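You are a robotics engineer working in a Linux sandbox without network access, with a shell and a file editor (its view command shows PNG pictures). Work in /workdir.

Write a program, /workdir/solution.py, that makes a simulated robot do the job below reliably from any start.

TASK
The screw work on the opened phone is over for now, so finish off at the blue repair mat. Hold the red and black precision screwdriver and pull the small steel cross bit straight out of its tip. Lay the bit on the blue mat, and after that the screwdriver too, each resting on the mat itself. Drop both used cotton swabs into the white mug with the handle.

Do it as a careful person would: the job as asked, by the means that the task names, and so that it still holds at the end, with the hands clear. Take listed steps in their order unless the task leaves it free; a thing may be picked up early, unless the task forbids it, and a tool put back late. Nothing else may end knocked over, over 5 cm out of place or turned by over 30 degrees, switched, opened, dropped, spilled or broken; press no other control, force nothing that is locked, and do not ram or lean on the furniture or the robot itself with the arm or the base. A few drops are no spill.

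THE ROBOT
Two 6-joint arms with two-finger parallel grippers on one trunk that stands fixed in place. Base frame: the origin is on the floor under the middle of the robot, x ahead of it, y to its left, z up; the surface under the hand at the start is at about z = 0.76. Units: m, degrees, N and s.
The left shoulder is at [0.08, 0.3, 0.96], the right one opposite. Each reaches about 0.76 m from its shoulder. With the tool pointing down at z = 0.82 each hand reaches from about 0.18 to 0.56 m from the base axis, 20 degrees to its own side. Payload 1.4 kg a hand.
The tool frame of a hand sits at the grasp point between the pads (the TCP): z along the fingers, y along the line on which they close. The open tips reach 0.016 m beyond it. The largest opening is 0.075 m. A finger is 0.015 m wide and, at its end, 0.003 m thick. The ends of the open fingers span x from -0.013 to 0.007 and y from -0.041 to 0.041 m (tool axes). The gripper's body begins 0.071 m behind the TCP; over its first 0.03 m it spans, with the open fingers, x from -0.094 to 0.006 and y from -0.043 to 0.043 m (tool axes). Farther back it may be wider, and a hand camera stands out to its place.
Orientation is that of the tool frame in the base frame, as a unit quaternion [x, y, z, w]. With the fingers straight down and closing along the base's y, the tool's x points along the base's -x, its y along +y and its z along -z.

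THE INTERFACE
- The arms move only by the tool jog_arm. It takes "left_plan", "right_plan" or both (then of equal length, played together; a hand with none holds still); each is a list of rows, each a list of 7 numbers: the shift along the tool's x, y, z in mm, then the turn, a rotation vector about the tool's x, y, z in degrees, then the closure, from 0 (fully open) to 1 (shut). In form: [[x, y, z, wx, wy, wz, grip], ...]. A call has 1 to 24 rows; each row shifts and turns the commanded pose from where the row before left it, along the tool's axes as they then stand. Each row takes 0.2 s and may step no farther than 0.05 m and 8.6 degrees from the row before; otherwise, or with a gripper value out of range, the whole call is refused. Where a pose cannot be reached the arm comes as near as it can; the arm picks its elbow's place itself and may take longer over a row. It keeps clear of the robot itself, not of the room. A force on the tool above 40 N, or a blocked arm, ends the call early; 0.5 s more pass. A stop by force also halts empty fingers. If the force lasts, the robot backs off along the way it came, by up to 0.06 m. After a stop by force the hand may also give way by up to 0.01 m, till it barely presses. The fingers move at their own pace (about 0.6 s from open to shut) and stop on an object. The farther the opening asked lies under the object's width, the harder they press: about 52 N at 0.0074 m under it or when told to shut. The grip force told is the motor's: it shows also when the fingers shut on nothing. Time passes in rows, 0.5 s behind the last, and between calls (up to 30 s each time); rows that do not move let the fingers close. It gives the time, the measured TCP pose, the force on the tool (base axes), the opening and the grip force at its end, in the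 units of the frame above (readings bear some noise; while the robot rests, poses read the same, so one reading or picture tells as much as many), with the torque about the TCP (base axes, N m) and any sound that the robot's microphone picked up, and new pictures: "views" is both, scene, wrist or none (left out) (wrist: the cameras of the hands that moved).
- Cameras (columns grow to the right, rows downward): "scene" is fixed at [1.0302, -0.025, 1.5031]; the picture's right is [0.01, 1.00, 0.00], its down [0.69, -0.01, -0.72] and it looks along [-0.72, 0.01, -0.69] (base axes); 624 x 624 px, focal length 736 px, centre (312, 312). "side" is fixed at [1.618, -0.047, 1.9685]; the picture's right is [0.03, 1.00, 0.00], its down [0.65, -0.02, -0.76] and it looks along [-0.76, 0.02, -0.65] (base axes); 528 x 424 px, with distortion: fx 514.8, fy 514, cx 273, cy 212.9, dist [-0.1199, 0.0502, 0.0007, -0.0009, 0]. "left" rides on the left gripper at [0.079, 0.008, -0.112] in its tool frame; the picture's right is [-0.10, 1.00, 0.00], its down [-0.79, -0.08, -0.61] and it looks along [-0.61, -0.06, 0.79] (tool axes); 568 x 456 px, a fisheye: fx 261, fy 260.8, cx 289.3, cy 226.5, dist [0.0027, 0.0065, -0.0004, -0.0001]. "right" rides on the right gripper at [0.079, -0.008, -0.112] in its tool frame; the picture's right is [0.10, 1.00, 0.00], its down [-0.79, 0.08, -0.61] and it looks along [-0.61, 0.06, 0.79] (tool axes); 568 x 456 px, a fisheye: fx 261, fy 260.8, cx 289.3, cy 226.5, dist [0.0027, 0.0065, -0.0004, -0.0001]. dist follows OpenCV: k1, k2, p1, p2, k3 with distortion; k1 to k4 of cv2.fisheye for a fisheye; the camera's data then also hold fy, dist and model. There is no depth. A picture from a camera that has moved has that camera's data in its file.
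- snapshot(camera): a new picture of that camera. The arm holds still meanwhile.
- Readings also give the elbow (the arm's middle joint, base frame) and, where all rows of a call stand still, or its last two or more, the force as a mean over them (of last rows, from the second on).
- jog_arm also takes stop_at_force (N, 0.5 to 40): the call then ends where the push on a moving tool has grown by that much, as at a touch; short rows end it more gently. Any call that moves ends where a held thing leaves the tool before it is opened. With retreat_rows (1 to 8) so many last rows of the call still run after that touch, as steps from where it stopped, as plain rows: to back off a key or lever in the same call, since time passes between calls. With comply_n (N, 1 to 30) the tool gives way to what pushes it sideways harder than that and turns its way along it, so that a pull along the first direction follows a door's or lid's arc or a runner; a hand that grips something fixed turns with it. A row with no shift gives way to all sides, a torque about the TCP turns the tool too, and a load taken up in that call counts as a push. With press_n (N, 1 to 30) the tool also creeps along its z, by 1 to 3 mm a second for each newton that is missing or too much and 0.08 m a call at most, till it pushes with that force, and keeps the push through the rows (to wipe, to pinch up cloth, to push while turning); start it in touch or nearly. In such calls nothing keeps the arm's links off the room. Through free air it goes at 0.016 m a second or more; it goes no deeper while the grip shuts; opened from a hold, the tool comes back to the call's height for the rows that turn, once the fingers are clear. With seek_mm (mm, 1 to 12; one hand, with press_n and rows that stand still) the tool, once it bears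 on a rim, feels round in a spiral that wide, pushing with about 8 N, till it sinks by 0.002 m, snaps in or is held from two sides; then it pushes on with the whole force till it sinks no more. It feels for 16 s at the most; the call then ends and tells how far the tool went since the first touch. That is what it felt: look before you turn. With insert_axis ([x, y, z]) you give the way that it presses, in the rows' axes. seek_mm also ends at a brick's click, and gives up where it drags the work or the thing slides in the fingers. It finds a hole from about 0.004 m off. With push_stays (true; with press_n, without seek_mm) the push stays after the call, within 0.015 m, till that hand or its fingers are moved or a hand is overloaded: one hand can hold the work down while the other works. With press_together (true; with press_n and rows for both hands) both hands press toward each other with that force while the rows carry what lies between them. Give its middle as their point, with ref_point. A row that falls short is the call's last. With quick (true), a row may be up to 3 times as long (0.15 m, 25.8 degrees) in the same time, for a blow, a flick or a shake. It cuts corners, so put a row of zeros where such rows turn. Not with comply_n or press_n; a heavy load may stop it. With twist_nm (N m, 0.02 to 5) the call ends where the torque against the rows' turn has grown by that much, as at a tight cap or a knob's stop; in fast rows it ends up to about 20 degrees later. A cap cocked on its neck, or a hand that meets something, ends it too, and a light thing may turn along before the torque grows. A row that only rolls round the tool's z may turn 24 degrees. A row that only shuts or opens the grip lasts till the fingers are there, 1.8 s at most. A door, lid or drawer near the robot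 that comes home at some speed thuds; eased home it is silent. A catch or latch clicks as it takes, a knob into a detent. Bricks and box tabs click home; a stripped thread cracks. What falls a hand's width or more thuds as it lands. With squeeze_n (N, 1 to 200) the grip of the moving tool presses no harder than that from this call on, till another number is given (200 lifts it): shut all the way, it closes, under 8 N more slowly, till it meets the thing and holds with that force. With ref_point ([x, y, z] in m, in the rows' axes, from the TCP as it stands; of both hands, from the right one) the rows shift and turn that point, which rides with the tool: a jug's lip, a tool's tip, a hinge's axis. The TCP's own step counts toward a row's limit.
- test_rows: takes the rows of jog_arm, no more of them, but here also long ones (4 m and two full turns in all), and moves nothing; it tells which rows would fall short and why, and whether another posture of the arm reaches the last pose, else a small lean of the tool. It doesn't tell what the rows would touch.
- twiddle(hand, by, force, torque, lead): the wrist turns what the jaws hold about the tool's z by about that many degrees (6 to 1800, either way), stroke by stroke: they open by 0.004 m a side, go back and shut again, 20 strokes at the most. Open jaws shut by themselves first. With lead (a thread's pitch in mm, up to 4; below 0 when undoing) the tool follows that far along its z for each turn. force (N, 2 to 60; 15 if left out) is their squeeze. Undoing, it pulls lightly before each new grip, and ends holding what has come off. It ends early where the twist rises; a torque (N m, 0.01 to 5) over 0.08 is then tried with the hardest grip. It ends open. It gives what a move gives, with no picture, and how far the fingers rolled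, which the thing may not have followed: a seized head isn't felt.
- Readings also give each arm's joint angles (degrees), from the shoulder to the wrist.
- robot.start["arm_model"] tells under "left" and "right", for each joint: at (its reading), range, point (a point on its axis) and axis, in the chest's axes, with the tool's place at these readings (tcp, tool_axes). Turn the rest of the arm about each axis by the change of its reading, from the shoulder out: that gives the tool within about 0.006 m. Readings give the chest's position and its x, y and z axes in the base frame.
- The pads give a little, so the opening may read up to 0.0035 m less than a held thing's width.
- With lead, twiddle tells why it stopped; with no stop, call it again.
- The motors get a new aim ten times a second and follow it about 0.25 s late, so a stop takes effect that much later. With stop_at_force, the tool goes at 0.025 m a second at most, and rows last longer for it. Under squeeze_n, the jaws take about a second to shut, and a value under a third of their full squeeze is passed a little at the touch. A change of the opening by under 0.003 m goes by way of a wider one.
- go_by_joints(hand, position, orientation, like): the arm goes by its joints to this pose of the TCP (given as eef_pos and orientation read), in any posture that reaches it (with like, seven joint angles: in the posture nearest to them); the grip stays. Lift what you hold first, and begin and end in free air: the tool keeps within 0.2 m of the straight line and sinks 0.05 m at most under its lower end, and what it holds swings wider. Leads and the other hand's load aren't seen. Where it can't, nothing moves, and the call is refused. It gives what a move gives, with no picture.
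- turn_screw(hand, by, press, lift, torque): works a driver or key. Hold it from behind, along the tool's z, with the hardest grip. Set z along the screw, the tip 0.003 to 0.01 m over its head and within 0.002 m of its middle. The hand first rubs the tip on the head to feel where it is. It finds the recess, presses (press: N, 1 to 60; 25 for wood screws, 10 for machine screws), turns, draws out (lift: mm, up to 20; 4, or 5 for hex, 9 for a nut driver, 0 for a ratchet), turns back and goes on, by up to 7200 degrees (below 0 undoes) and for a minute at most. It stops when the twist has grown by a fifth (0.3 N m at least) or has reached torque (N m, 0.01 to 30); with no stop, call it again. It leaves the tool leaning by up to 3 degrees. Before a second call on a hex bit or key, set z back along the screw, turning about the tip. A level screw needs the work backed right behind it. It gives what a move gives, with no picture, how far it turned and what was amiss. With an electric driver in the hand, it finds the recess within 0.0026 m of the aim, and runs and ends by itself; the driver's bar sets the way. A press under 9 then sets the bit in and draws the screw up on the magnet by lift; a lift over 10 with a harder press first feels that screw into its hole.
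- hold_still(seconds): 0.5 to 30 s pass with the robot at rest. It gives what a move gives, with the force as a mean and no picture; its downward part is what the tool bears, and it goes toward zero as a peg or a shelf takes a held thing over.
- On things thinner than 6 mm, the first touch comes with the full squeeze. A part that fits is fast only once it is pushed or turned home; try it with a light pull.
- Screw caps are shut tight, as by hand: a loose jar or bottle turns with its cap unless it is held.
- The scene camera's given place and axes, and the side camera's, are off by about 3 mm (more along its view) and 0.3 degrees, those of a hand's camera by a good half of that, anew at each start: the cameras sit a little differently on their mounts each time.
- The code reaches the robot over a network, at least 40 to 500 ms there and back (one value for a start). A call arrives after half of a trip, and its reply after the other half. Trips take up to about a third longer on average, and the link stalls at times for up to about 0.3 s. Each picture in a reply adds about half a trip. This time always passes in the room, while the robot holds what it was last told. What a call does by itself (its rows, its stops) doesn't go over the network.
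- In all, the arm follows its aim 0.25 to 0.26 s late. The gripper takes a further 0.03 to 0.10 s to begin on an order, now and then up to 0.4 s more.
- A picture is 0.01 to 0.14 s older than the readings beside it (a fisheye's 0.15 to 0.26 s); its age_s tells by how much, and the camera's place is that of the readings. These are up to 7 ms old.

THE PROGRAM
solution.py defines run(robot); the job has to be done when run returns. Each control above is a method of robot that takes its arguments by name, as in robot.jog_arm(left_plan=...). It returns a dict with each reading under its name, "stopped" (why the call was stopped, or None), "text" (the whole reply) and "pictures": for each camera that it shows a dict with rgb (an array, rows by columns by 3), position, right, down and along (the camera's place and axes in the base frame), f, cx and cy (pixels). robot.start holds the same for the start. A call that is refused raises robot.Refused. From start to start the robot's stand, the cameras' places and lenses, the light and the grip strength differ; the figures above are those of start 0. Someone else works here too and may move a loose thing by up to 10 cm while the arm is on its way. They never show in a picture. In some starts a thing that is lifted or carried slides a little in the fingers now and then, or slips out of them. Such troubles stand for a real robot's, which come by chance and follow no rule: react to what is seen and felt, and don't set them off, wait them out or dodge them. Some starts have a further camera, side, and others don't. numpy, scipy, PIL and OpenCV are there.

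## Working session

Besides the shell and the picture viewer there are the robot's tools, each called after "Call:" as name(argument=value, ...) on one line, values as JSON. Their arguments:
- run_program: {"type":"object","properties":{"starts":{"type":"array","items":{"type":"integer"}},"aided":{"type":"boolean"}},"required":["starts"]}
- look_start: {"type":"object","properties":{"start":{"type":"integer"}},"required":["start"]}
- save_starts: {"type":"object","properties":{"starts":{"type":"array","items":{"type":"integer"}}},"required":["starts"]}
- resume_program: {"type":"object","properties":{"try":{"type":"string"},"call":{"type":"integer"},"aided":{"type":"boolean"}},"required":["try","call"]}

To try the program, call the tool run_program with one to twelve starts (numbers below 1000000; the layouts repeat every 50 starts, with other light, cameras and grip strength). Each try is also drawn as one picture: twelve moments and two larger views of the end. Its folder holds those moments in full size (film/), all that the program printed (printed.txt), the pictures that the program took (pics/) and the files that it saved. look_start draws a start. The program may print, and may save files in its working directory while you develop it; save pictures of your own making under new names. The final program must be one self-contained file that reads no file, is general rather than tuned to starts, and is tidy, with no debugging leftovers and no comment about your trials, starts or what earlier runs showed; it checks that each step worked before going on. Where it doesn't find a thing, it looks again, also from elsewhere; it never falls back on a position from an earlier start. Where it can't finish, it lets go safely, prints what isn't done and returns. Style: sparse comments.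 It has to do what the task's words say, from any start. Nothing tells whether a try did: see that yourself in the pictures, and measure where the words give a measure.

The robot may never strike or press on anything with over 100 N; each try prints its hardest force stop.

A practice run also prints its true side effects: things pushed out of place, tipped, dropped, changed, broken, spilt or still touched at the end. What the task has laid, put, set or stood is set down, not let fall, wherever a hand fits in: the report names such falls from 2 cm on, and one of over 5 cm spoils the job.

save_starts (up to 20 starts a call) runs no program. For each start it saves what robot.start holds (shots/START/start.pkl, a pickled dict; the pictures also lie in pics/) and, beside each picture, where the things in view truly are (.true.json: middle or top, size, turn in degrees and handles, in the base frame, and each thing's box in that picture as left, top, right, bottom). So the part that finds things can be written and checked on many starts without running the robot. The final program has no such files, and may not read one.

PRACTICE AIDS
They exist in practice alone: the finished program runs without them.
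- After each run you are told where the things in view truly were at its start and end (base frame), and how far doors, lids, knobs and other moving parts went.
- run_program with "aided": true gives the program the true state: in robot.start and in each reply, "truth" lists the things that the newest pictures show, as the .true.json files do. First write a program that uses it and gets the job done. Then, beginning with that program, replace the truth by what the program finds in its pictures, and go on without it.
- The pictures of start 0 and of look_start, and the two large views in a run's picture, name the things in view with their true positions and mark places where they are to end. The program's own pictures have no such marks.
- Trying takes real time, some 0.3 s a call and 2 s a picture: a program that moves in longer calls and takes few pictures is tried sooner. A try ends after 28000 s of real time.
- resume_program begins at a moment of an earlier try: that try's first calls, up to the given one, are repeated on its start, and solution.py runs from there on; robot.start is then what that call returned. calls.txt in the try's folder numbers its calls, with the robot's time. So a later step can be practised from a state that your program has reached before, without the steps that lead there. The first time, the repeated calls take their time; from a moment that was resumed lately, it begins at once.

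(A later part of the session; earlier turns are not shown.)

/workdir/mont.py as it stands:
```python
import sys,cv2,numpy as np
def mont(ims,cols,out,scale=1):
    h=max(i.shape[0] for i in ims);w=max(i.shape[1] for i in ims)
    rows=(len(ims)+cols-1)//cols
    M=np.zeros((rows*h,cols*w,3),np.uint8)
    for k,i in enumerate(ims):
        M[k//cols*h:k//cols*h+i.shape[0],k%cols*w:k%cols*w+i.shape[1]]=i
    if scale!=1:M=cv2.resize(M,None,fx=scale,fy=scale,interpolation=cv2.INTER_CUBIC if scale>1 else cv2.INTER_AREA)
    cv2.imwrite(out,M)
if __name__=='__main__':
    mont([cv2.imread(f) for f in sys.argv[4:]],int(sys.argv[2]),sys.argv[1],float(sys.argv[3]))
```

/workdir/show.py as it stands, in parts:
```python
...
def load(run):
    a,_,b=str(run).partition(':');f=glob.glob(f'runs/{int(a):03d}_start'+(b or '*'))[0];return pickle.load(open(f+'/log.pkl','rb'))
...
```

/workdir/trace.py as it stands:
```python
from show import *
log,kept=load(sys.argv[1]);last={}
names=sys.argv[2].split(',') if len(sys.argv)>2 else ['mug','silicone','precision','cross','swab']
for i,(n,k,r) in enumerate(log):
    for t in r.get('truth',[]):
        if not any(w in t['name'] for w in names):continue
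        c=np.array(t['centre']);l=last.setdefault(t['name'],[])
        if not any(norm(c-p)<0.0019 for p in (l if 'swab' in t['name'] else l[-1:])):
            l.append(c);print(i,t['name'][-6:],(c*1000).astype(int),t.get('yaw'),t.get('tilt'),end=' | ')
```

Call:
run_program(starts=[100,101,102,103,104,105,106,107], aided=true)

```text
start 100: the program ran to its end; ended at 219 s after 140 calls; force stops 0; side effects: none; picture: runs/022_start100/film.png
truly, at the start (base frame, m): precision screwdriver middle [0.277, -0.216, 0.772], turned 10.0 degrees; silicone repair mat middle [0.418, 0.028, 0.763], turned -90.0 degrees; used cotton swab middle [0.459, 0.037, 0.765], turned -69.0 degrees; mug middle [0.658, 0.004, 0.808], turned -90.0 degrees; used cotton swab middle [0.42, 0.099, 0.765], turned 147.0 degrees; pry pick middle [0.36, 0.348, 0.855], turned -80.0 degrees; foam pad case lid middle [0.378, 0.345, 0.851], turned to -0.0 degrees (shut 0.0, open 170.0); black foam pad middle [0.378, 0.345, 0.837], turned -109.0 degrees; foam pad case middle [0.378, 0.345, 0.84], turned -109.0 degrees; pry pick case lid middle [0.382, 0.361, 0.873], turned to -0.0 degrees (shut 0.0, open 170.0); plastic spacer frame middle [0.395, 0.338, 0.857], turned -100.0 degrees; pry pick case middle [0.382, 0.361, 0.862], turned -109.0 degrees; pry pick middle [0.365, 0.387, 0.855], turned 60.0 degrees; multimeter box lid middle [0.348, 0.389, 0.83], turned to -0.0 degrees (shut 0.0, open 150.0); black extension lead middle [0.451, -0.278, 0.765]; pry pick middle [0.412, 0.389, 0.855], turned -10.0 degrees
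truly, at the end (base frame, m): precision screwdriver middle [0.397, -0.114, 0.771], turned 104.0 degrees; silicone repair mat middle [0.417, 0.027, 0.763], turned -90.0 degrees; mug middle [0.658, 0.004, 0.808], turned -90.0 degrees; pry pick middle [0.36, 0.348, 0.855], turned -80.0 degrees; pry pick case lid middle [0.382, 0.361, 0.873], turned to -0.0 degrees (shut 0.0, open 170.0); foam pad case lid middle [0.378, 0.345, 0.851], turned to -0.0 degrees (shut 0.0, open 170.0); pry pick case middle [0.382, 0.361, 0.862], turned -109.0 degrees; plastic spacer frame middle [0.395, 0.338, 0.857], turned -100.0 degrees; pry pick middle [0.365, 0.387, 0.855], turned 60.0 degrees; black foam pad middle [0.378, 0.345, 0.837], turned -109.0 degrees; foam pad case middle [0.378, 0.345, 0.84], turned -109.0 degrees; multimeter box lid middle [0.348, 0.389, 0.83], turned to -0.0 degrees (shut 0.0, open 150.0); pry pick middle [0.412, 0.389, 0.855], turned -10.0 degrees; multimeter box middle [0.348, 0.389, 0.794], turned -88.0 degrees; black extension lead middle [0.451, -0.278, 0.765]; wrapper scrap middle [0.439, -0.4, 0.791], turned -131.0 degrees
truly, parts that move: foam pad case lid turns from 0 (shut) to 170 (open) degrees: -0 at the start, -0 to -0 on the way, -0 at the end; pry pick case lid turns from 0 (shut) to 170 (open) degrees: -0 at the start, -0 to -0 on the way, -0 at the end; multimeter box lid turns from 0 (shut) to 150 (open) degrees: -0 at the start, -0 to -0 on the way, -0 at the end; tweezer leaf turns from 3 (shut) to 0 (open) degrees: 3.2 at the start, 3.2 to 3.2 on the way, 3.2 at the end; screwdriver swivel cap turns from 0 (shut) to 360 (open) degrees: 0 at the start, -1.3 to 0.6 on the way, -1.3 at the end; battery plug turns from 0 (shut) to 80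 (open) degrees: -0 at the start, -0 to -0 on the way, -0 at the end; new battery plug turns from 0 (shut) to 80 (open) degrees: 80 at the start, 80 to 80 on the way, 80 at the end
The job is done.

start 101: the program ran to its end; ended at 205 s after 138 calls; force stops 0; side effects: none; picture: runs/022_start101/film.png
truly, at the start (base frame, m): precision screwdriver middle [0.327, -0.166, 0.772], turned 10.0 degrees; silicone repair mat middle [0.468, 0.078, 0.763], turned -90.0 degrees; used cotton swab middle [0.509, 0.087, 0.765], turned -69.0 degrees; mug middle [0.708, 0.054, 0.808], turned -90.0 degrees; used cotton swab middle [0.47, 0.149, 0.765], turned 147.0 degrees; pry pick middle [0.41, 0.398, 0.855], turned -80.0 degrees; plastic spacer frame middle [0.445, 0.388, 0.857], turned -100.0 degrees; foam pad case lid middle [0.428, 0.395, 0.851], turned to -0.0 degrees (shut 0.0, open 170.0); black foam pad middle [0.428, 0.395, 0.837], turned -109.0 degrees; foam pad case middle [0.428, 0.395, 0.84], turned -109.0 degrees; pry pick case lid middle [0.432, 0.411, 0.873], turned to -0.0 degrees (shut 0.0, open 170.0); pry pick case middle [0.432, 0.411, 0.862], turned -109.0 degrees; thin black cable middle [0.373, -0.25, 0.763]; cracker middle [0.471, -0.365, 0.789], turned -133.0 degrees; cracker middle [0.47, -0.362, 0.784], turned -129.0 degrees; pry pick middle [0.415, 0.437, 0.855], turned 60.0 degrees
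truly, at the end (base frame, m): precision screwdriver middle [0.436, -0.075, 0.771], turned 94.0 degrees; silicone repair mat middle [0.468, 0.078, 0.763], turned -90.0 degrees; used cotton swab middle [0.717, 0.063, 0.799], turned -26.0 degrees; mug middle [0.708, 0.054, 0.808], turned -90.0 degrees; used cotton swab middle [0.714, 0.067, 0.796], turned 166.0 degrees; pry pick middle [0.41, 0.398, 0.855], turned -80.0 degrees; plastic spacer frame middle [0.445, 0.388, 0.857], turned -100.0 degrees; pry pick case lid middle [0.432, 0.411, 0.873], turned to -0.0 degrees (shut 0.0, open 170.0); foam pad case lid middle [0.428, 0.395, 0.851], turned to -0.0 degrees (shut 0.0, open 170.0); pry pick case middle [0.432, 0.411, 0.862], turned -109.0 degrees; black foam pad middle [0.428, 0.395, 0.837], turned -109.0 degrees; foam pad case middle [0.428, 0.395, 0.84], turned -109.0 degrees; pry pick middle [0.415, 0.437, 0.855], turned 60.0 degrees; pry pick middle [0.462, 0.439, 0.855], turned -10.0 degrees; multimeter box lid middle [0.398, 0.439, 0.83], turned to -0.0 degrees (shut 0.0, open 150.0); cracker middle [0.471, -0.365, 0.789], turned -133.0 degrees
truly, parts that move: foam pad case lid turns from 0 (shut) to 170 (open) degrees: -0 at the start, -0 to -0 on the way, -0 at the end; pry pick case lid turns from 0 (shut) to 170 (open) degrees: -0 at the start, -0 to -0 on the way, -0 at the end; multimeter box lid turns from 0 (shut) to 150 (open) degrees: -0 at the start, -0 to -0 on the way, -0 at the end; tweezer leaf turns from 3 (shut) to 0 (open) degrees: 3.2 at the start, 3.2 to 3.2 on the way, 3.2 at the end; screwdriver swivel cap turns from 0 (shut) to 360 (open) degrees: 0 at the start, 0 to 3.6 on the way, 1 at the end; battery plug turns from 0 (shut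) to 80 (open) degrees: -0 at the start, -0 to -0 on the way, -0 at the end; new battery plug turns from 0 (shut) to 80 (open) degrees: 80 at the start, 80 to 80 on the way, 80 at the end
The job is done.

start 102: the program ran to its end; ended at 235 s after 160 calls; force stops 0; side effects: none; picture: runs/022_start102/film.png
truly, at the start (base frame, m): precision screwdriver middle [0.227, -0.216, 0.772], turned 10.0 degrees; silicone repair mat middle [0.368, 0.028, 0.763], turned -90.0 degrees; used cotton swab middle [0.409, 0.037, 0.765], turned -69.0 degrees; mug middle [0.608, 0.004, 0.808], turned -90.0 degrees; used cotton swab middle [0.37, 0.099, 0.765], turned 147.0 degrees; plastic spacer frame middle [0.345, 0.338, 0.857], turned -100.0 degrees; foam pad case lid middle [0.328, 0.345, 0.851], turned to -0.0 degrees (shut 0.0, open 170.0); pry pick case lid middle [0.332, 0.361, 0.873], turned to -0.0 degrees (shut 0.0, open 170.0); pry pick case middle [0.332, 0.361, 0.862], turned -109.0 degrees; solder paste box middle [0.437, 0.351, 0.815], turned -81.0 degrees; pry pick middle [0.362, 0.389, 0.855], turned -10.0 degrees; black foam pad middle [0.328, 0.345, 0.837], turned -109.0 degrees; foam pad case middle [0.328, 0.345, 0.84], turned -109.0 degrees; pry pick middle [0.31, 0.348, 0.855], turned -80.0 degrees; pry pick middle [0.315, 0.387, 0.855], turned 60.0 degrees; black extension lead middle [0.401, -0.278, 0.765]
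truly, at the end (base frame, m): precision screwdriver middle [0.348, -0.119, 0.771], turned 96.0 degrees; silicone repair mat middle [0.368, 0.028, 0.763], turned -90.0 degrees; used cotton swab middle [0.618, 0.009, 0.8], turned -28.0 degrees; mug middle [0.608, 0.004, 0.808], turned -90.0 degrees; used cotton swab middle [0.611, 0.011, 0.8], turned 153.0 degrees; plastic spacer frame middle [0.345, 0.338, 0.857], turned -100.0 degrees; pry pick case lid middle [0.332, 0.361, 0.873], turned to -0.0 degrees (shut 0.0, open 170.0); foam pad case lid middle [0.328, 0.345, 0.851], turned to -0.0 degrees (shut 0.0, open 170.0); pry pick case middle [0.332, 0.361, 0.862], turned -109.0 degrees; black foam pad middle [0.328, 0.345, 0.837], turned -109.0 degrees; pry pick middle [0.31, 0.348, 0.855], turned -80.0 degrees; foam pad case middle [0.328, 0.345, 0.84], turned -109.0 degrees; solder paste box middle [0.437, 0.351, 0.815], turned -81.0 degrees; pry pick middle [0.315, 0.387, 0.855], turned 60.0 degrees; multimeter box lid middle [0.298, 0.389, 0.83], turned to -0.0 degrees (shut 0.0, open 150.0); tool case lid middle [0.455, 0.39, 0.801], turned to -0.0 degrees (shut 0.0, open 110.0)
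truly, parts that move: foam pad case lid turns from 0 (shut) to 170 (open) degrees: -0 at the start, -0 to -0 on the way, -0 at the end; pry pick case lid turns from 0 (shut) to 170 (open) degrees: -0 at the start, -0 to -0 on the way, -0 at the end; tweezer leaf turns from 3 (shut) to 0 (open) degrees: 3.2 at the start, 3.2 to 3.2 on the way, 3.2 at the end; screwdriver swivel cap turns from 0 (shut) to 360 (open) degrees: 0 at the start, -4.6 to 2.6 on the way, -0.6 at the end; battery plug turns from 0 (shut) to 80 (open) degrees: -0 at the start, -0 to -0 on the way, -0 at the end; new battery plug turns from 0 (shut) to 80 (open) degrees: 80 at the start, 80 to 80 on the way, 80 at the end; multimeter box lid turns from 0 (shut) to 150 (open) degrees: -0 at the start, -0 to -0 on the way, -0 at the end; tool case lid turns from 0 (shut) to 110 (open) degrees: -0 at the start, -0 to -0 on the way, -0 at the end
pull_bit: stopped in row 7 (right hand): the held thing left the tool; the commanded pose is now the measured one
The job is done.

start 103: the program ran to its end; ended at 254 s after 152 calls; force stops 0; side effects: none; picture: runs/022_start103/film.png
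truly, at the start (base frame, m): precision screwdriver middle [0.227, -0.166, 0.772], turned 10.0 degrees; silicone repair mat middle [0.368, 0.078, 0.763], turned -90.0 degrees; used cotton swab middle [0.409, 0.087, 0.765], turned -69.0 degrees; mug middle [0.608, 0.054, 0.808], turned -90.0 degrees; used cotton swab middle [0.37, 0.149, 0.765], turned 147.0 degrees; plastic spacer frame middle [0.345, 0.388, 0.857], turned -100.0 degrees; wrapper scrap middle [0.389, -0.35, 0.791], turned -131.0 degrees; cracker middle [0.371, -0.365, 0.789], turned -133.0 degrees; cracker middle [0.37, -0.362, 0.784], turned -129.0 degrees; foam pad case lid middle [0.328, 0.395, 0.851], turned to -0.0 degrees (shut 0.0, open 170.0); cracker middle [0.37, -0.36, 0.78], turned -131.0 degrees; cracker middle [0.369, -0.357, 0.775], turned -134.0 degrees; black foam pad middle [0.328, 0.395, 0.837], turned -109.0 degrees; foam pad case middle [0.328, 0.395, 0.84], turned -109.0 degrees; pry pick case lid middle [0.332, 0.411, 0.873], turned to -0.0 degrees (shut 0.0, open 170.0); cracker middle [0.369, -0.355, 0.771], turned -131.0 degrees
truly, at the end (base frame, m): precision screwdriver middle [0.346, -0.082, 0.771], turned 88.0 degrees; silicone repair mat middle [0.368, 0.078, 0.763], turned -90.0 degrees; mug middle [0.608, 0.054, 0.808], turned -90.0 degrees; used cotton swab middle [0.616, 0.062, 0.799], turned 152.0 degrees; plastic spacer frame middle [0.345, 0.388, 0.857], turned -100.0 degrees; pry pick case lid middle [0.332, 0.411, 0.873], turned to -0.0 degrees (shut 0.0, open 170.0); foam pad case lid middle [0.328, 0.395, 0.851], turned to -0.0 degrees (shut 0.0, open 170.0); pry pick case middle [0.332, 0.411, 0.862], turned -109.0 degrees; black foam pad middle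 [0.328, 0.395, 0.837], turned -109.0 degrees; pry pick middle [0.31, 0.398, 0.855], turned -80.0 degrees; foam pad case middle [0.328, 0.395, 0.84], turned -109.0 degrees; pry pick middle [0.362, 0.439, 0.855], turned -10.0 degrees; wrapper scrap middle [0.389, -0.35, 0.791], turned -131.0 degrees; solder paste box middle [0.437, 0.401, 0.815], turned -81.0 degrees; cracker middle [0.371, -0.365, 0.789], turned -133.0 degrees; cracker middle [0.37, -0.362, 0.784], turned -129.0 degrees
truly, parts that move: foam pad case lid turns from 0 (shut) to 170 (open) degrees: -0 at the start, -0 to -0 on the way, -0 at the end; pry pick case lid turns from 0 (shut) to 170 (open) degrees: -0 at the start, -0 to -0 on the way, -0 at the end; tweezer leaf turns from 3 (shut) to 0 (open) degrees: 3.2 at the start, 3.2 to 3.2 on the way, 3.2 at the end; screwdriver swivel cap turns from 0 (shut) to 360 (open) degrees: 0 at the start, -15.8 to 0 on the way, -2.2 at the end; battery plug turns from 0 (shut) to 80 (open) degrees: -0 at the start, -0 to -0 on the way, -0 at the end; new battery plug turns from 0 (shut) to 80 (open) degrees: 80 at the start, 80 to 80 on the way, 80 at the end
pull_bit: stopped in row 6 (right hand): the held thing left the tool; the commanded pose is now the measured one
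The job is done.

start 104: the program ran to its end; ended at 209 s after 139 calls; force stops 0; side effects: none; picture: runs/022_start104/film.png
truly, at the start (base frame, m): precision screwdriver middle [0.277, -0.166, 0.772], turned 10.0 degrees; silicone repair mat middle [0.418, 0.078, 0.763], turned -90.0 degrees; used cotton swab middle [0.459, 0.087, 0.765], turned -69.0 degrees; mug middle [0.658, 0.054, 0.808], turned -90.0 degrees; used cotton swab middle [0.42, 0.149, 0.765], turned 147.0 degrees; wrapper scrap middle [0.439, -0.35, 0.791], turned -131.0 degrees; pry pick middle [0.36, 0.398, 0.855], turned -80.0 degrees; cracker middle [0.421, -0.365, 0.789], turned -133.0 degrees; cracker middle [0.42, -0.362, 0.784], turned -129.0 degrees; cracker middle [0.42, -0.36, 0.78], turned -131.0 degrees; cracker middle [0.419, -0.357, 0.775], turned -134.0 degrees; foam pad case lid middle [0.378, 0.395, 0.851], turned to -0.0 degrees (shut 0.0, open 170.0); cracker middle [0.419, -0.355, 0.771], turned -131.0 degrees; plastic spacer frame middle [0.395, 0.388, 0.857], turned -100.0 degrees; cracker middle [0.418, -0.352, 0.766], turned -131.0 degrees; plate middle [0.397, -0.368, 0.774], turned -90.0 degrees
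truly, at the end (base frame, m): precision screwdriver middle [0.397, -0.069, 0.771], turned 103.0 degrees; silicone repair mat middle [0.418, 0.078, 0.763], turned -90.0 degrees; used cotton swab middle [0.669, 0.064, 0.8], turned -25.0 degrees; mug middle [0.658, 0.054, 0.808], turned -90.0 degrees; pry pick middle [0.36, 0.398, 0.855], turned -80.0 degrees; plastic spacer frame middle [0.395, 0.388, 0.857], turned -100.0 degrees; foam pad case lid middle [0.378, 0.395, 0.851], turned to -0.0 degrees (shut 0.0, open 170.0); pry pick case lid middle [0.382, 0.411, 0.873], turned to -0.0 degrees (shut 0.0, open 170.0); wrapper scrap middle [0.439, -0.35, 0.791], turned -131.0 degrees; pry pick case middle [0.382, 0.411, 0.862], turned -109.0 degrees; black foam pad middle [0.378, 0.395, 0.837], turned -109.0 degrees; foam pad case middle [0.378, 0.395, 0.84], turned -109.0 degrees; cracker middle [0.421, -0.365, 0.789], turned -133.0 degrees; cracker middle [0.42, -0.362, 0.784], turned -129.0 degrees; cracker middle [0.42, -0.36, 0.78], turned -131.0 degrees; cracker middle [0.419, -0.357, 0.775], turned -134.0 degrees
truly, parts that move: foam pad case lid turns from 0 (shut) to 170 (open) degrees: -0 at the start, -0 to -0 on the way, -0 at the end; pry pick case lid turns from 0 (shut) to 170 (open) degrees: -0 at the start, -0 to -0 on the way, -0 at the end; tweezer leaf turns from 3 (shut) to 0 (open) degrees: 3.2 at the start, 3.2 to 3.2 on the way, 3.2 at the end; screwdriver swivel cap turns from 0 (shut) to 360 (open) degrees: 0 at the start, -2.7 to 0 on the way, -1.1 at the end; battery plug turns from 0 (shut) to 80 (open) degrees: -0 at the start, -0 to -0 on the way, -0 at the end; new battery plug turns from 0 (shut) to 80 (open) degrees: 80 at the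 start, 80 to 80 on the way, 80 at the end; multimeter box lid turns from 0 (shut) to 150 (open) degrees: -0 at the start, -0 to -0 on the way, -0 at the end
The job is done.

start 105: the program ran to its end; ended at 217 s after 138 calls; force stops 0; side effects: none; picture: runs/022_start105/film.png
truly, at the start (base frame, m): precision screwdriver middle [0.277, -0.216, 0.772], turned 10.0 degrees; silicone repair mat middle [0.418, 0.028, 0.763], turned -90.0 degrees; used cotton swab middle [0.459, 0.037, 0.765], turned -69.0 degrees; mug middle [0.658, 0.004, 0.808], turned -90.0 degrees; used cotton swab middle [0.42, 0.099, 0.765], turned 147.0 degrees; pry pick middle [0.36, 0.348, 0.855], turned -80.0 degrees; foam pad case lid middle [0.378, 0.345, 0.851], turned to -0.0 degrees (shut 0.0, open 170.0); black foam pad middle [0.378, 0.345, 0.837], turned -109.0 degrees; foam pad case middle [0.378, 0.345, 0.84], turned -109.0 degrees; pry pick case lid middle [0.382, 0.361, 0.873], turned to -0.0 degrees (shut 0.0, open 170.0); plastic spacer frame middle [0.395, 0.338, 0.857], turned -100.0 degrees; pry pick case middle [0.382, 0.361, 0.862], turned -109.0 degrees; pry pick middle [0.365, 0.387, 0.855], turned 60.0 degrees; multimeter box lid middle [0.348, 0.389, 0.83], turned to -0.0 degrees (shut 0.0, open 150.0); black extension lead middle [0.451, -0.278, 0.765]; pry pick middle [0.412, 0.389, 0.855], turned -10.0 degrees
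truly, at the end (base frame, m): precision screwdriver middle [0.399, -0.119, 0.771], turned 96.0 degrees; silicone repair mat middle [0.418, 0.028, 0.763], turned -90.0 degrees; used cotton swab middle [0.669, 0.016, 0.8], turned -31.0 degrees; mug middle [0.658, 0.004, 0.808], turned -90.0 degrees; used cotton swab middle [0.669, 0.02, 0.8], turned 151.0 degrees; pry pick middle [0.36, 0.348, 0.855], turned -80.0 degrees; pry pick case lid middle [0.382, 0.361, 0.873], turned to -0.0 degrees (shut 0.0, open 170.0); foam pad case lid middle [0.378, 0.345, 0.851], turned to -0.0 degrees (shut 0.0, open 170.0); plastic spacer frame middle [0.395, 0.338, 0.857], turned -100.0 degrees; pry pick case middle [0.382, 0.361, 0.862], turned -109.0 degrees; black foam pad middle [0.378, 0.345, 0.837], turned -109.0 degrees; pry pick middle [0.365, 0.387, 0.855], turned 60.0 degrees; foam pad case middle [0.378, 0.345, 0.84], turned -109.0 degrees; multimeter box lid middle [0.348, 0.389, 0.83], turned to -0.0 degrees (shut 0.0, open 150.0); pry pick middle [0.412, 0.389, 0.855], turned -10.0 degrees; multimeter box middle [0.348, 0.389, 0.794], turned -88.0 degrees
truly, parts that move: foam pad case lid turns from 0 (shut) to 170 (open) degrees: -0 at the start, -0 to -0 on the way, -0 at the end; pry pick case lid turns from 0 (shut) to 170 (open) degrees: -0 at the start, -0 to -0 on the way, -0 at the end; multimeter box lid turns from 0 (shut) to 150 (open) degrees: -0 at the start, -0 to -0 on the way, -0 at the end; tweezer leaf turns from 3 (shut) to 0 (open) degrees: 3.2 at the start, 3.2 to 3.2 on the way, 3.2 at the end; screwdriver swivel cap turns from 0 (shut) to 360 (open) degrees: 0 at the start, -0.7 to 0 on the way, -0.5 at the end; battery plug turns from 0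 (shut) to 80 (open) degrees: -0 at the start, -0 to -0 on the way, -0 at the end; new battery plug turns from 0 (shut) to 80 (open) degrees: 80 at the start, 80 to 80 on the way, 80 at the end
The job is done.

start 106: the program ran to its end; ended at 233 s after 148 calls; force stops 0; side effects: none; picture: runs/022_start106/film.png
truly, at the start (base frame, m): precision screwdriver middle [0.327, -0.166, 0.772], turned 10.0 degrees; silicone repair mat middle [0.468, 0.078, 0.763], turned -90.0 degrees; used cotton swab middle [0.509, 0.087, 0.765], turned -69.0 degrees; mug middle [0.708, 0.054, 0.808], turned -90.0 degrees; used cotton swab middle [0.47, 0.149, 0.765], turned 147.0 degrees; pry pick middle [0.41, 0.398, 0.855], turned -80.0 degrees; plastic spacer frame middle [0.445, 0.388, 0.857], turned -100.0 degrees; foam pad case lid middle [0.428, 0.395, 0.851], turned to -0.0 degrees (shut 0.0, open 170.0); black foam pad middle [0.428, 0.395, 0.837], turned -109.0 degrees; foam pad case middle [0.428, 0.395, 0.84], turned -109.0 degrees; pry pick case lid middle [0.432, 0.411, 0.873], turned to -0.0 degrees (shut 0.0, open 170.0); pry pick case middle [0.432, 0.411, 0.862], turned -109.0 degrees; cracker middle [0.471, -0.365, 0.789], turned -133.0 degrees; thin black cable middle [0.373, -0.25, 0.763]; cracker middle [0.47, -0.362, 0.784], turned -129.0 degrees; pry pick middle [0.415, 0.437, 0.855], turned 60.0 degrees
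truly, at the end (base frame, m): precision screwdriver middle [0.443, -0.08, 0.771], turned 89.0 degrees; silicone repair mat middle [0.468, 0.078, 0.763], turned -90.0 degrees; mug middle [0.708, 0.054, 0.808], turned -90.0 degrees; used cotton swab middle [0.708, 0.073, 0.787], turned 167.0 degrees; pry pick middle [0.41, 0.398, 0.855], turned -80.0 degrees; plastic spacer frame middle [0.445, 0.388, 0.857], turned -100.0 degrees; pry pick case lid middle [0.432, 0.411, 0.873], turned to -0.0 degrees (shut 0.0, open 170.0); foam pad case lid middle [0.428, 0.395, 0.851], turned to -0.0 degrees (shut 0.0, open 170.0); pry pick case middle [0.432, 0.411, 0.862], turned -109.0 degrees; black foam pad middle [0.428, 0.395, 0.837], turned -109.0 degrees; foam pad case middle [0.428, 0.395, 0.84], turned -109.0 degrees; pry pick middle [0.415, 0.437, 0.855], turned 60.0 degrees; pry pick middle [0.462, 0.439, 0.855], turned -10.0 degrees; multimeter box lid middle [0.398, 0.439, 0.83], turned to -0.0 degrees (shut 0.0, open 150.0); cracker middle [0.471, -0.365, 0.789], turned -133.0 degrees; wrapper scrap middle [0.489, -0.35, 0.791], turned -131.0 degrees
truly, parts that move: foam pad case lid turns from 0 (shut) to 170 (open) degrees: -0 at the start, -0 to -0 on the way, -0 at the end; pry pick case lid turns from 0 (shut) to 170 (open) degrees: -0 at the start, -0 to -0 on the way, -0 at the end; multimeter box lid turns from 0 (shut) to 150 (open) degrees: -0 at the start, -0 to -0 on the way, -0 at the end; tweezer leaf turns from 3 (shut) to 0 (open) degrees: 3.2 at the start, 3.2 to 3.2 on the way, 3.2 at the end; screwdriver swivel cap turns from 0 (shut) to 360 (open) degrees: 0 at the start, 0 to 2.6 on the way, 0.1 at the end; battery plug turns from 0 (shut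) to 80 (open) degrees: -0 at the start, -0 to -0 on the way, -0 at the end; new battery plug turns from 0 (shut) to 80 (open) degrees: 80 at the start, 80 to 80 on the way, 80 at the end
The job is done.

start 107: the program ran to its end; ended at 212 s after 137 calls; force stops 0; side effects: none; picture: runs/022_start107/film.png
truly, at the start (base frame, m): precision screwdriver middle [0.227, -0.216, 0.772], turned 10.0 degrees; silicone repair mat middle [0.368, 0.028, 0.763], turned -90.0 degrees; used cotton swab middle [0.409, 0.037, 0.765], turned -69.0 degrees; mug middle [0.608, 0.004, 0.808], turned -90.0 degrees; used cotton swab middle [0.37, 0.099, 0.765], turned 147.0 degrees; plastic spacer frame middle [0.345, 0.338, 0.857], turned -100.0 degrees; foam pad case lid middle [0.328, 0.345, 0.851], turned to -0.0 degrees (shut 0.0, open 170.0); pry pick case lid middle [0.332, 0.361, 0.873], turned to -0.0 degrees (shut 0.0, open 170.0); solder paste box middle [0.437, 0.351, 0.815], turned -81.0 degrees; pry pick case middle [0.332, 0.361, 0.862], turned -109.0 degrees; black foam pad middle [0.328, 0.345, 0.837], turned -109.0 degrees; foam pad case middle [0.328, 0.345, 0.84], turned -109.0 degrees; pry pick middle [0.362, 0.389, 0.855], turned -10.0 degrees; pry pick middle [0.31, 0.348, 0.855], turned -80.0 degrees; pry pick middle [0.315, 0.387, 0.855], turned 60.0 degrees; black extension lead middle [0.401, -0.278, 0.765]
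truly, at the end (base frame, m): precision screwdriver middle [0.339, -0.125, 0.771], turned 89.0 degrees; silicone repair mat middle [0.368, 0.028, 0.763], turned -90.0 degrees; mug middle [0.608, 0.004, 0.808], turned -90.0 degrees; plastic spacer frame middle [0.345, 0.338, 0.857], turned -100.0 degrees; pry pick case lid middle [0.332, 0.361, 0.873], turned to -0.0 degrees (shut 0.0, open 170.0); foam pad case lid middle [0.328, 0.345, 0.851], turned to -0.0 degrees (shut 0.0, open 170.0); pry pick case middle [0.332, 0.361, 0.862], turned -109.0 degrees; pry pick middle [0.362, 0.389, 0.855], turned -10.0 degrees; solder paste box middle [0.437, 0.351, 0.815], turned -81.0 degrees; black foam pad middle [0.328, 0.345, 0.837], turned -109.0 degrees; foam pad case middle [0.328, 0.345, 0.84], turned -109.0 degrees; pry pick middle [0.315, 0.387, 0.855], turned 60.0 degrees; tool case lid middle [0.455, 0.39, 0.801], turned to -0.0 degrees (shut 0.0, open 110.0); multimeter box lid middle [0.298, 0.389, 0.83], turned to -0.0 degrees (shut 0.0, open 150.0); scouring pad middle [0.449, 0.245, 0.77]; black extension lead middle [0.401, -0.278, 0.765]
truly, parts that move: foam pad case lid turns from 0 (shut) to 170 (open) degrees: -0 at the start, -0 to -0 on the way, -0 at the end; pry pick case lid turns from 0 (shut) to 170 (open) degrees: -0 at the start, -0 to -0 on the way, -0 at the end; tool case lid turns from 0 (shut) to 110 (open) degrees: -0 at the start, -0 to -0 on the way, -0 at the end; tweezer leaf turns from 3 (shut) to 0 (open) degrees: 3.2 at the start, 3.2 to 3.2 on the way, 3.2 at the end; screwdriver swivel cap turns from 0 (shut) to 360 (open) degrees: 0 at the start, -7.1 to 0 on the way, -0.8 at the end; battery plug turns from 0 (shut) to 80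 (open) degrees: -0 at the start, -0 to -0 on the way, -0 at the end; new battery plug turns from 0 (shut) to 80 (open) degrees: 80 at the start, 80 to 80 on the way, 80 at the end; multimeter box lid turns from 0 (shut) to 150 (open) degrees: -0 at the start, -0 to -0 on the way, -0 at the end
The job is done.
```

```bash
cd /workdir; cat moved.py; python3 moved.py 22 | cut -c1-700; for d in runs/022_*; do echo -n "$(basename $d) "; grep -E "SHUT|FAIL" $d/dbg.txt | sed 's/SHUT //' | cut -c1-50 | tr '\n' ' '; echo; done
```

```text
from show import *
"""per aided run: things that moved between start and end, besides the task's"""
for a in sys.argv[1:]:
  for f in sorted(glob.glob(f'runs/{int(a):03d}_*/log.pkl')):
    log,_=pickle.load(open(f,'rb'));first={};mv={};lastsw=[];bit=None
    for i,(n,k,r) in enumerate(log):
        for t in r.get('truth',[]):
            c=np.array(t['centre']);nm=t['name']
            if 'cross bit' in nm: bit=c
            if any(w in nm for w in('swab','precision','cross bit','swivel','pick','cracker')):continue
            d=norm(c-first.setdefault(nm,c))
            if d>.003: mv.setdefault(nm,[i,0]);mv[nm][1]=max(mv[nm][1],round(d*1000))
    print(f[5:-8],len(first),'cams',list(log[0][2]['pictures']),'bit',bit,mv)
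022_start100 36 cams ['scene', 'right', 'left', 'side'] bit [ 0.46  -0.023  0.765] {'tiny screw': [24, 18], 'back cover': [111, 15], 'sensor ribbon': [112, 7], 'scouring pad': [128, 6]}
022_start101 36 cams ['scene', 'right', 'left', 'side'] bit [ 0.469 -0.015  0.765] {'tiny screw': [25, 75], 'sensor ribbon': [109, 4], 'back cover': [109, 4]}
022_start102 38 cams ['scene', 'right', 'left', 'side'] bit [ 0.4   -0.057  0.765] {'tiny screw': [26, 32], 'sensor ribbon': [132, 6], 'back cover': [132, 15]}
022_start103 37 cams ['scene', 'right', 'left', 'side'] bit [ 0.363 -0.018  0.765] {'tiny screw': [40, 75], 'sensor ribbon': [124, 9], 'back cover': [124, 15]}
022_start104 36 cams ['scene', 'right', 'left', 'side'] bit [ 0.42  -0.021  0.765] {'tiny screw': [25, 75]}
022_start105 37 cams ['scene', 'right', 'left', 'side'] bit [ 0.433 -0.068  0.765] {'tiny screw': [24, 32], 'sensor ribbon': [109, 14], 'back cover': [109, 18]}
022_start106 42 cams ['scene', 'right', 'left', 'side'] bit [ 0.359 -0.015  0.765] {'tiny screw': [26, 32]}
022_start107 37 cams ['scene', 'right', 'left', 'side'] bit [ 0.402 -0.061  0.765] {'tiny screw': [26, 32], 'back cover': [109, 4]}
022_start100 [22] right 0.0141 39.9 [39] left 0.0031 52.2 [84] left 0.0036 22.6 [111] left 0.0036 22.1 
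022_start101 [23] right 0.0152 36.5 [38] left 0.0027 55.7 [81] left 0.0035 22.3 [109] left 0.0031 23.8 
022_start102 [24] right 0.0152 40 [26] FAIL move stopped in row 7 (right hand): the  [40] right 0.015 41.2 [62] left 0.0016 59.5 [104] left 0.0037 19.6 [131] left 0.0037 18.9 
022_start103 [23] right 0.0151 39.4 [24] FAIL move stopped in row 6 (right hand): the  [38] right 0.0149 41.8 [54] left 0.0032 58.3 [96] left 0.0038 18.8 [123] left 0.0038 18.7 
022_start104 [23] right 0.015 36.4 [39] left 0.0032 55.8 [81] left 0.0035 23.3 [108] left 0.0032 24 
022_start105 [22] right 0.0146 40.7 [39] left 0.0029 57.1 [82] left 0.0036 24.4 [109] left 0.0032 19.5 
022_start106 [24] right 0.0143 50 [41] left 0.0031 50.2 [86] left 0.0037 21.5 [117] left 0.0037 21.5 
022_start107 [24] right 0.015 44.2 [40] left 0.0029 52.8 [82] left 0.0035 21.8 [109] left 0.0032 22.7 
```

```bash
cd /workdir && for s in 100 102 103 105; do python3 trace.py 22:$s "back cover,scouring,opened phone"; echo; done; python3 trace.py 22:100 swab; echo; python3 trace.py 22:107 swab; echo;  python3 trace.py 22:106 cross; echo; sed -n '/\[11[0-9]\]/,$p' runs/022_start100/dbg.txt | cut -c1-140 | head -50
```

```text
5  cover [339 112 769] 70.0 179 | 5 ng pad [499 245 770] None None | 7  phone [357  -3 767] -90.0 0 | 111  cover [335 113 769] 70.0 179 | 112  cover [333 112 783] 72.0 167 | 113  cover [335 108 767] 67.0 179 | 128 ng pad [493 243 770] None None | 
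5  cover [289 112 769] 70.0 179 | 7 ng pad [449 245 770] None None | 10  phone [307  -3 767] -90.0 0 | 131  cover [290 114 769] 70.0 179 | 132  cover [289 112 784] 72.0 165 | 133  cover [291 109 767] 66.0 179 | 
5  cover [289 162 769] 70.0 179 | 7 ng pad [449 295 770] None None | 10  phone [307  47 767] -90.0 0 | 124  cover [288 162 784] 71.0 165 | 125  cover [289 155 767] 64.0 179 | 
5  cover [339 112 769] 70.0 179 | 5 ng pad [499 245 770] None None | 7  phone [357  -3 767] -90.0 0 | 109  cover [338 122 770] 78.0 179 | 110  cover [338 120 785] 79.0 167 | 111  cover [346 115 767] 73.0 179 | 
0 n swab [459  37 765] -69.0 30 | 0 n swab [420  99 765] 147.0 29 | 85 n swab [458  38 791] -69.0 30 | 86 n swab [474  49 957] -26.0 52 | 90 n swab [654  19 971] -25.0 79 | 94 n swab [656  17 909] -25.0 80 | 98 n swab [667  10 800] -28.0 62 | 111 n swab [429 101 766] 132.0 26 | 112 n swab [428 101 793] 132.0 26 | 113 n swab [438  83 919] 155.0 50 | 117 n swab [657  21 923] 155.0 80 | 121 n swab [658  20 855] 155.0 80 | 125 n swab [670  14 801] 151.0 60 | 
0 n swab [409  37 765] -69.0 30 | 0 n swab [370  99 765] 147.0 29 | 83 n swab [408  38 792] -69.0 29 | 84 n swab [422  46 958] -28.0 48 | 88 n swab [608  17 977] -29.0 80 | 92 n swab [603  18 908] -29.0 80 | 96 n swab [616  11 799] -30.0 59 | 109 n swab [378 101 767] 132.0 59 | 110 n swab [377 102 797] 132.0 59 | 111 n swab [387  85 926] 152.0 68 | 115 n swab [605  20 929] 151.0 82 | 119 n swab [602  19 858] 151.0 82 | 123 n swab [612  14 800] 151.0 72 | 
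10 ss bit [ 324 -108  775] 10.0 87 | 25 ss bit [ 324 -108  784] 10.0 87 | 26 ss bit [339 -74 796] 10.0 88 | 27 ss bit [435 -88 790] 74.0 91 | 42 ss bit [401 -78 787] 74.0 90 | 46 ss bit [354 -13 789] 74.0 89 | 48 ss bit [359 -17 775] 74.0 89 | 49 ss bit [358 -16 769] 75.0 89 | 50 ss bit [359 -15 765] 75.0 90 | 
[110] move left (27.2 54.2 13.2) err (0.6 -0.0 6.5) F8 q [ 31  58  64  58  90 -16] t 172.6
[111] SHUT left 0.0036 22.1
[111] TAKE Rod((13.5 62.7 5.0) h-34 s0 L52) held Rod((20.9 -0.0 15.6) h180 s1 L52)
[112] move left (30.8 50.4 51.0) err (-0.7 0.7 -2.4) F9 q [ 31  56  61  62  89 -16] t 177
[112] TAKE_SWAB left
[113] move left (30.0 51.1 190.0) err (-0.6 -0.4 0.8) F7 q [ 31  10 110  15  94   6] t 180.2
[114] look left ok jump (1.3 1.3 -0.1) 0.6 mount (-0.0 1.2 -2.7) 12
[116] MUG (240.0 -5.0 95.0) 0.001
[117] move left (231.8 -1.2 193.0) err (0.1 0.2 1.1) F3 q [ 25  42  88 -30  90   2] t 183.9
[118] look left UNREG jump (0.0 0.0 0.0) 0 mount (-0.0 1.2 -2.7) 12
[120] MUG (240.0 -5.0 95.0) 1.546e-16
[121] move left (231.8 -1.2 124.0) err (0.9 -0.7 2.1) F2 q [ 25  50  91 -41  90   2] t 187.2
[122] look left UNREG jump (0.0 0.0 0.0) 0 mount (-0.0 1.2 -2.7) 12
[124] MUG (239.0 -6.0 95.0) 0.001414
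[125] DROP_SWAB None
[126] move left (232.8 -1.9 190.0) err (0.5 -0.8 -1.3) F5 q [ 25  43  88 -31  90   2] t 191.3
[127] move right (-50.0 -210.0 186.0) err (-0.3 -0.2 0.4) F3 q [ 21   8 102  54  90   0] t 192.9
[128] move left (20.0 110.0 189.0) err (-0.5 0.3 -1.2) F3 q [23 27 77 61 90  2] t 196.6
[129] move left (20.0 110.0 136.0) err (1.7 -0.1 0.5) F1 q [23 29 87 49 90  2] t 198.6
[130] look left ok jump (0.5 -0.8 0.1) 0.3 mount (-0.0 1.2 -2.7) 12
[133] move left (22.2 109.1 176.0) err (0.0 0.3 2.0) F2 q [23 28 79 58 90  2] t 203.8
[134] move left (120.0 60.0 176.0) err (1.5 -1.5 0.2) F10 q [24 40 63 47 90  2] t 206.5
[135] look left ok jump (0.1 -1.2 0.8) 0.3 mount (-0.0 1.2 -2.7) 12
[137] FIND_SWAB None
[137] DROP_SWABS None
[138] move left (121.6 57.3 185.2) err (-0.0 0.2 0.7) F10 q [24 40 60 49 90  2] t 211.6
[139] move left (-119.6 274.7 185.2) err (-0.4 1.2 0.2) F5 q [ -1   3 109  68  91   1] t 216.5
[140] move right (-27.5 -330.3 184.7) err (-0.5 0.6 0.5) F4 q [ 0 22 86 71 90 -1] t 219.4
[140] CPU 20.87
```

View /workdir/runs/022_start106/film.png

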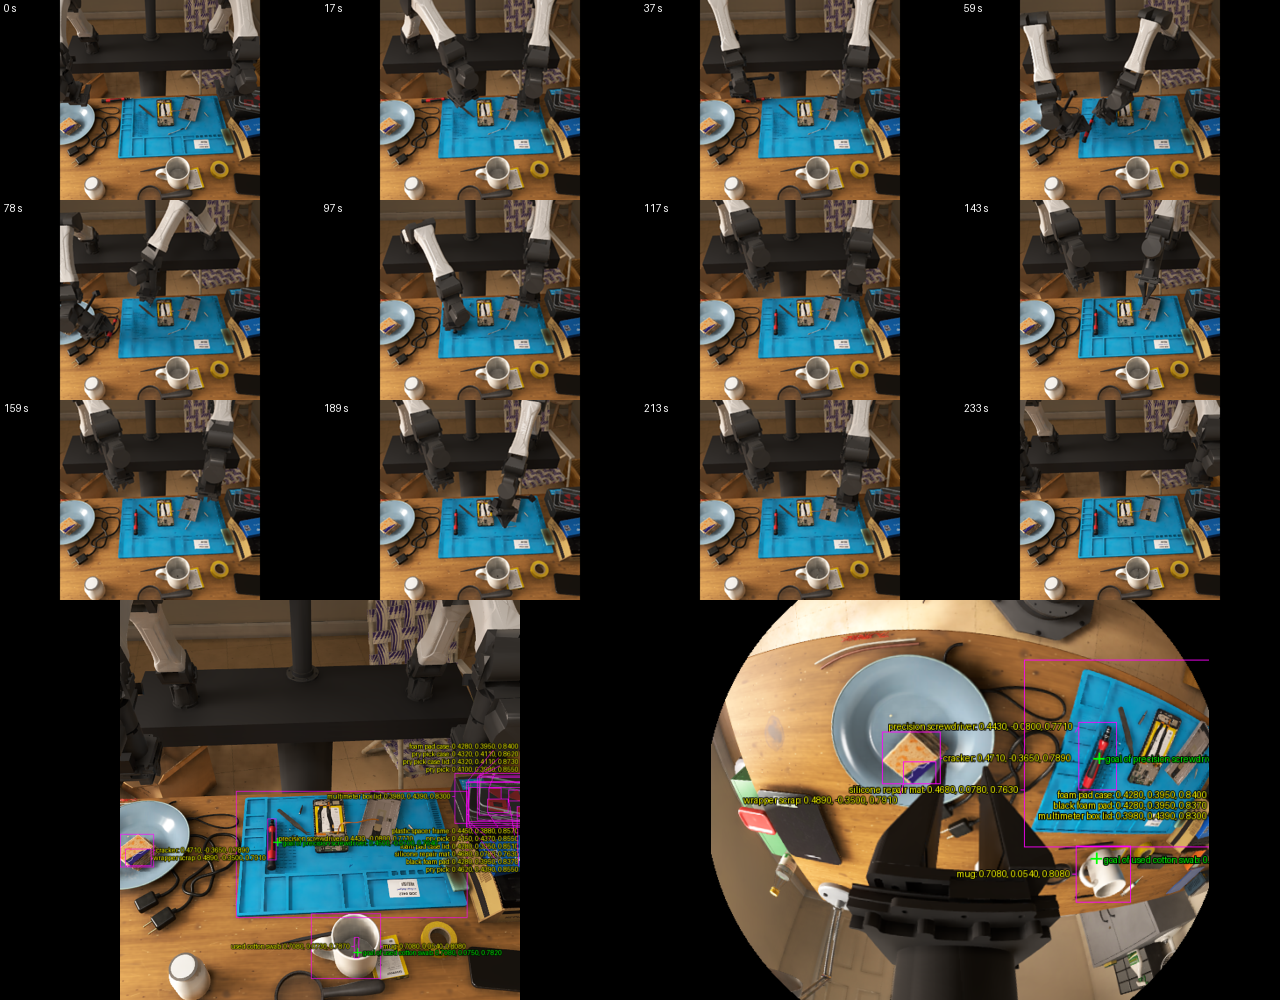

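```bash
cd /workdir && python3 - <<'E'
from show import *
for s in (100,105):
  log,_=load(f'22:{s}')
  for nm in ('scouring','silicone','sponge'):
    last=None
    for i,(n,k,r) in enumerate(log):
        for t in r.get('truth',[]):
            if nm in t['name']:
                c=tuple(np.round(np.array(t['centre'])*1000,1))
                if c!=last: print('\n',s,nm,[float(x) for x in c],t.get('size'),end=': ')
                last=c
                if nm!='silicone' : print(i,end=' ')
E
python3 show.py 22:100 7,130 2 1.3
```

```text
 100 scouring [499.0, 245.0, 770.0] None: 5 6 7 8 9 15 16 17 18 19 20 21 22 23 24 25 26 27 57 58 59 60 61 71 72 73 74 75 101 102 103 
 100 scouring [493.0, 243.0, 770.0] None: 128 129 130 131 132 133 134 
 100 silicone [418.0, 28.0, 763.0] [0.449, 0.3, 0.006]: 
 100 silicone [417.0, 27.0, 763.0] [0.449, 0.3, 0.006]: 
 105 scouring [499.0, 245.0, 770.0] None: 5 6 7 8 9 15 16 17 18 19 20 21 22 23 24 25 26 55 56 57 58 59 70 71 72 73 99 100 101 126 127 128 129 130 131 132 
 105 silicone [418.0, 28.0, 763.0] [0.449, 0.3, 0.006]: 
```

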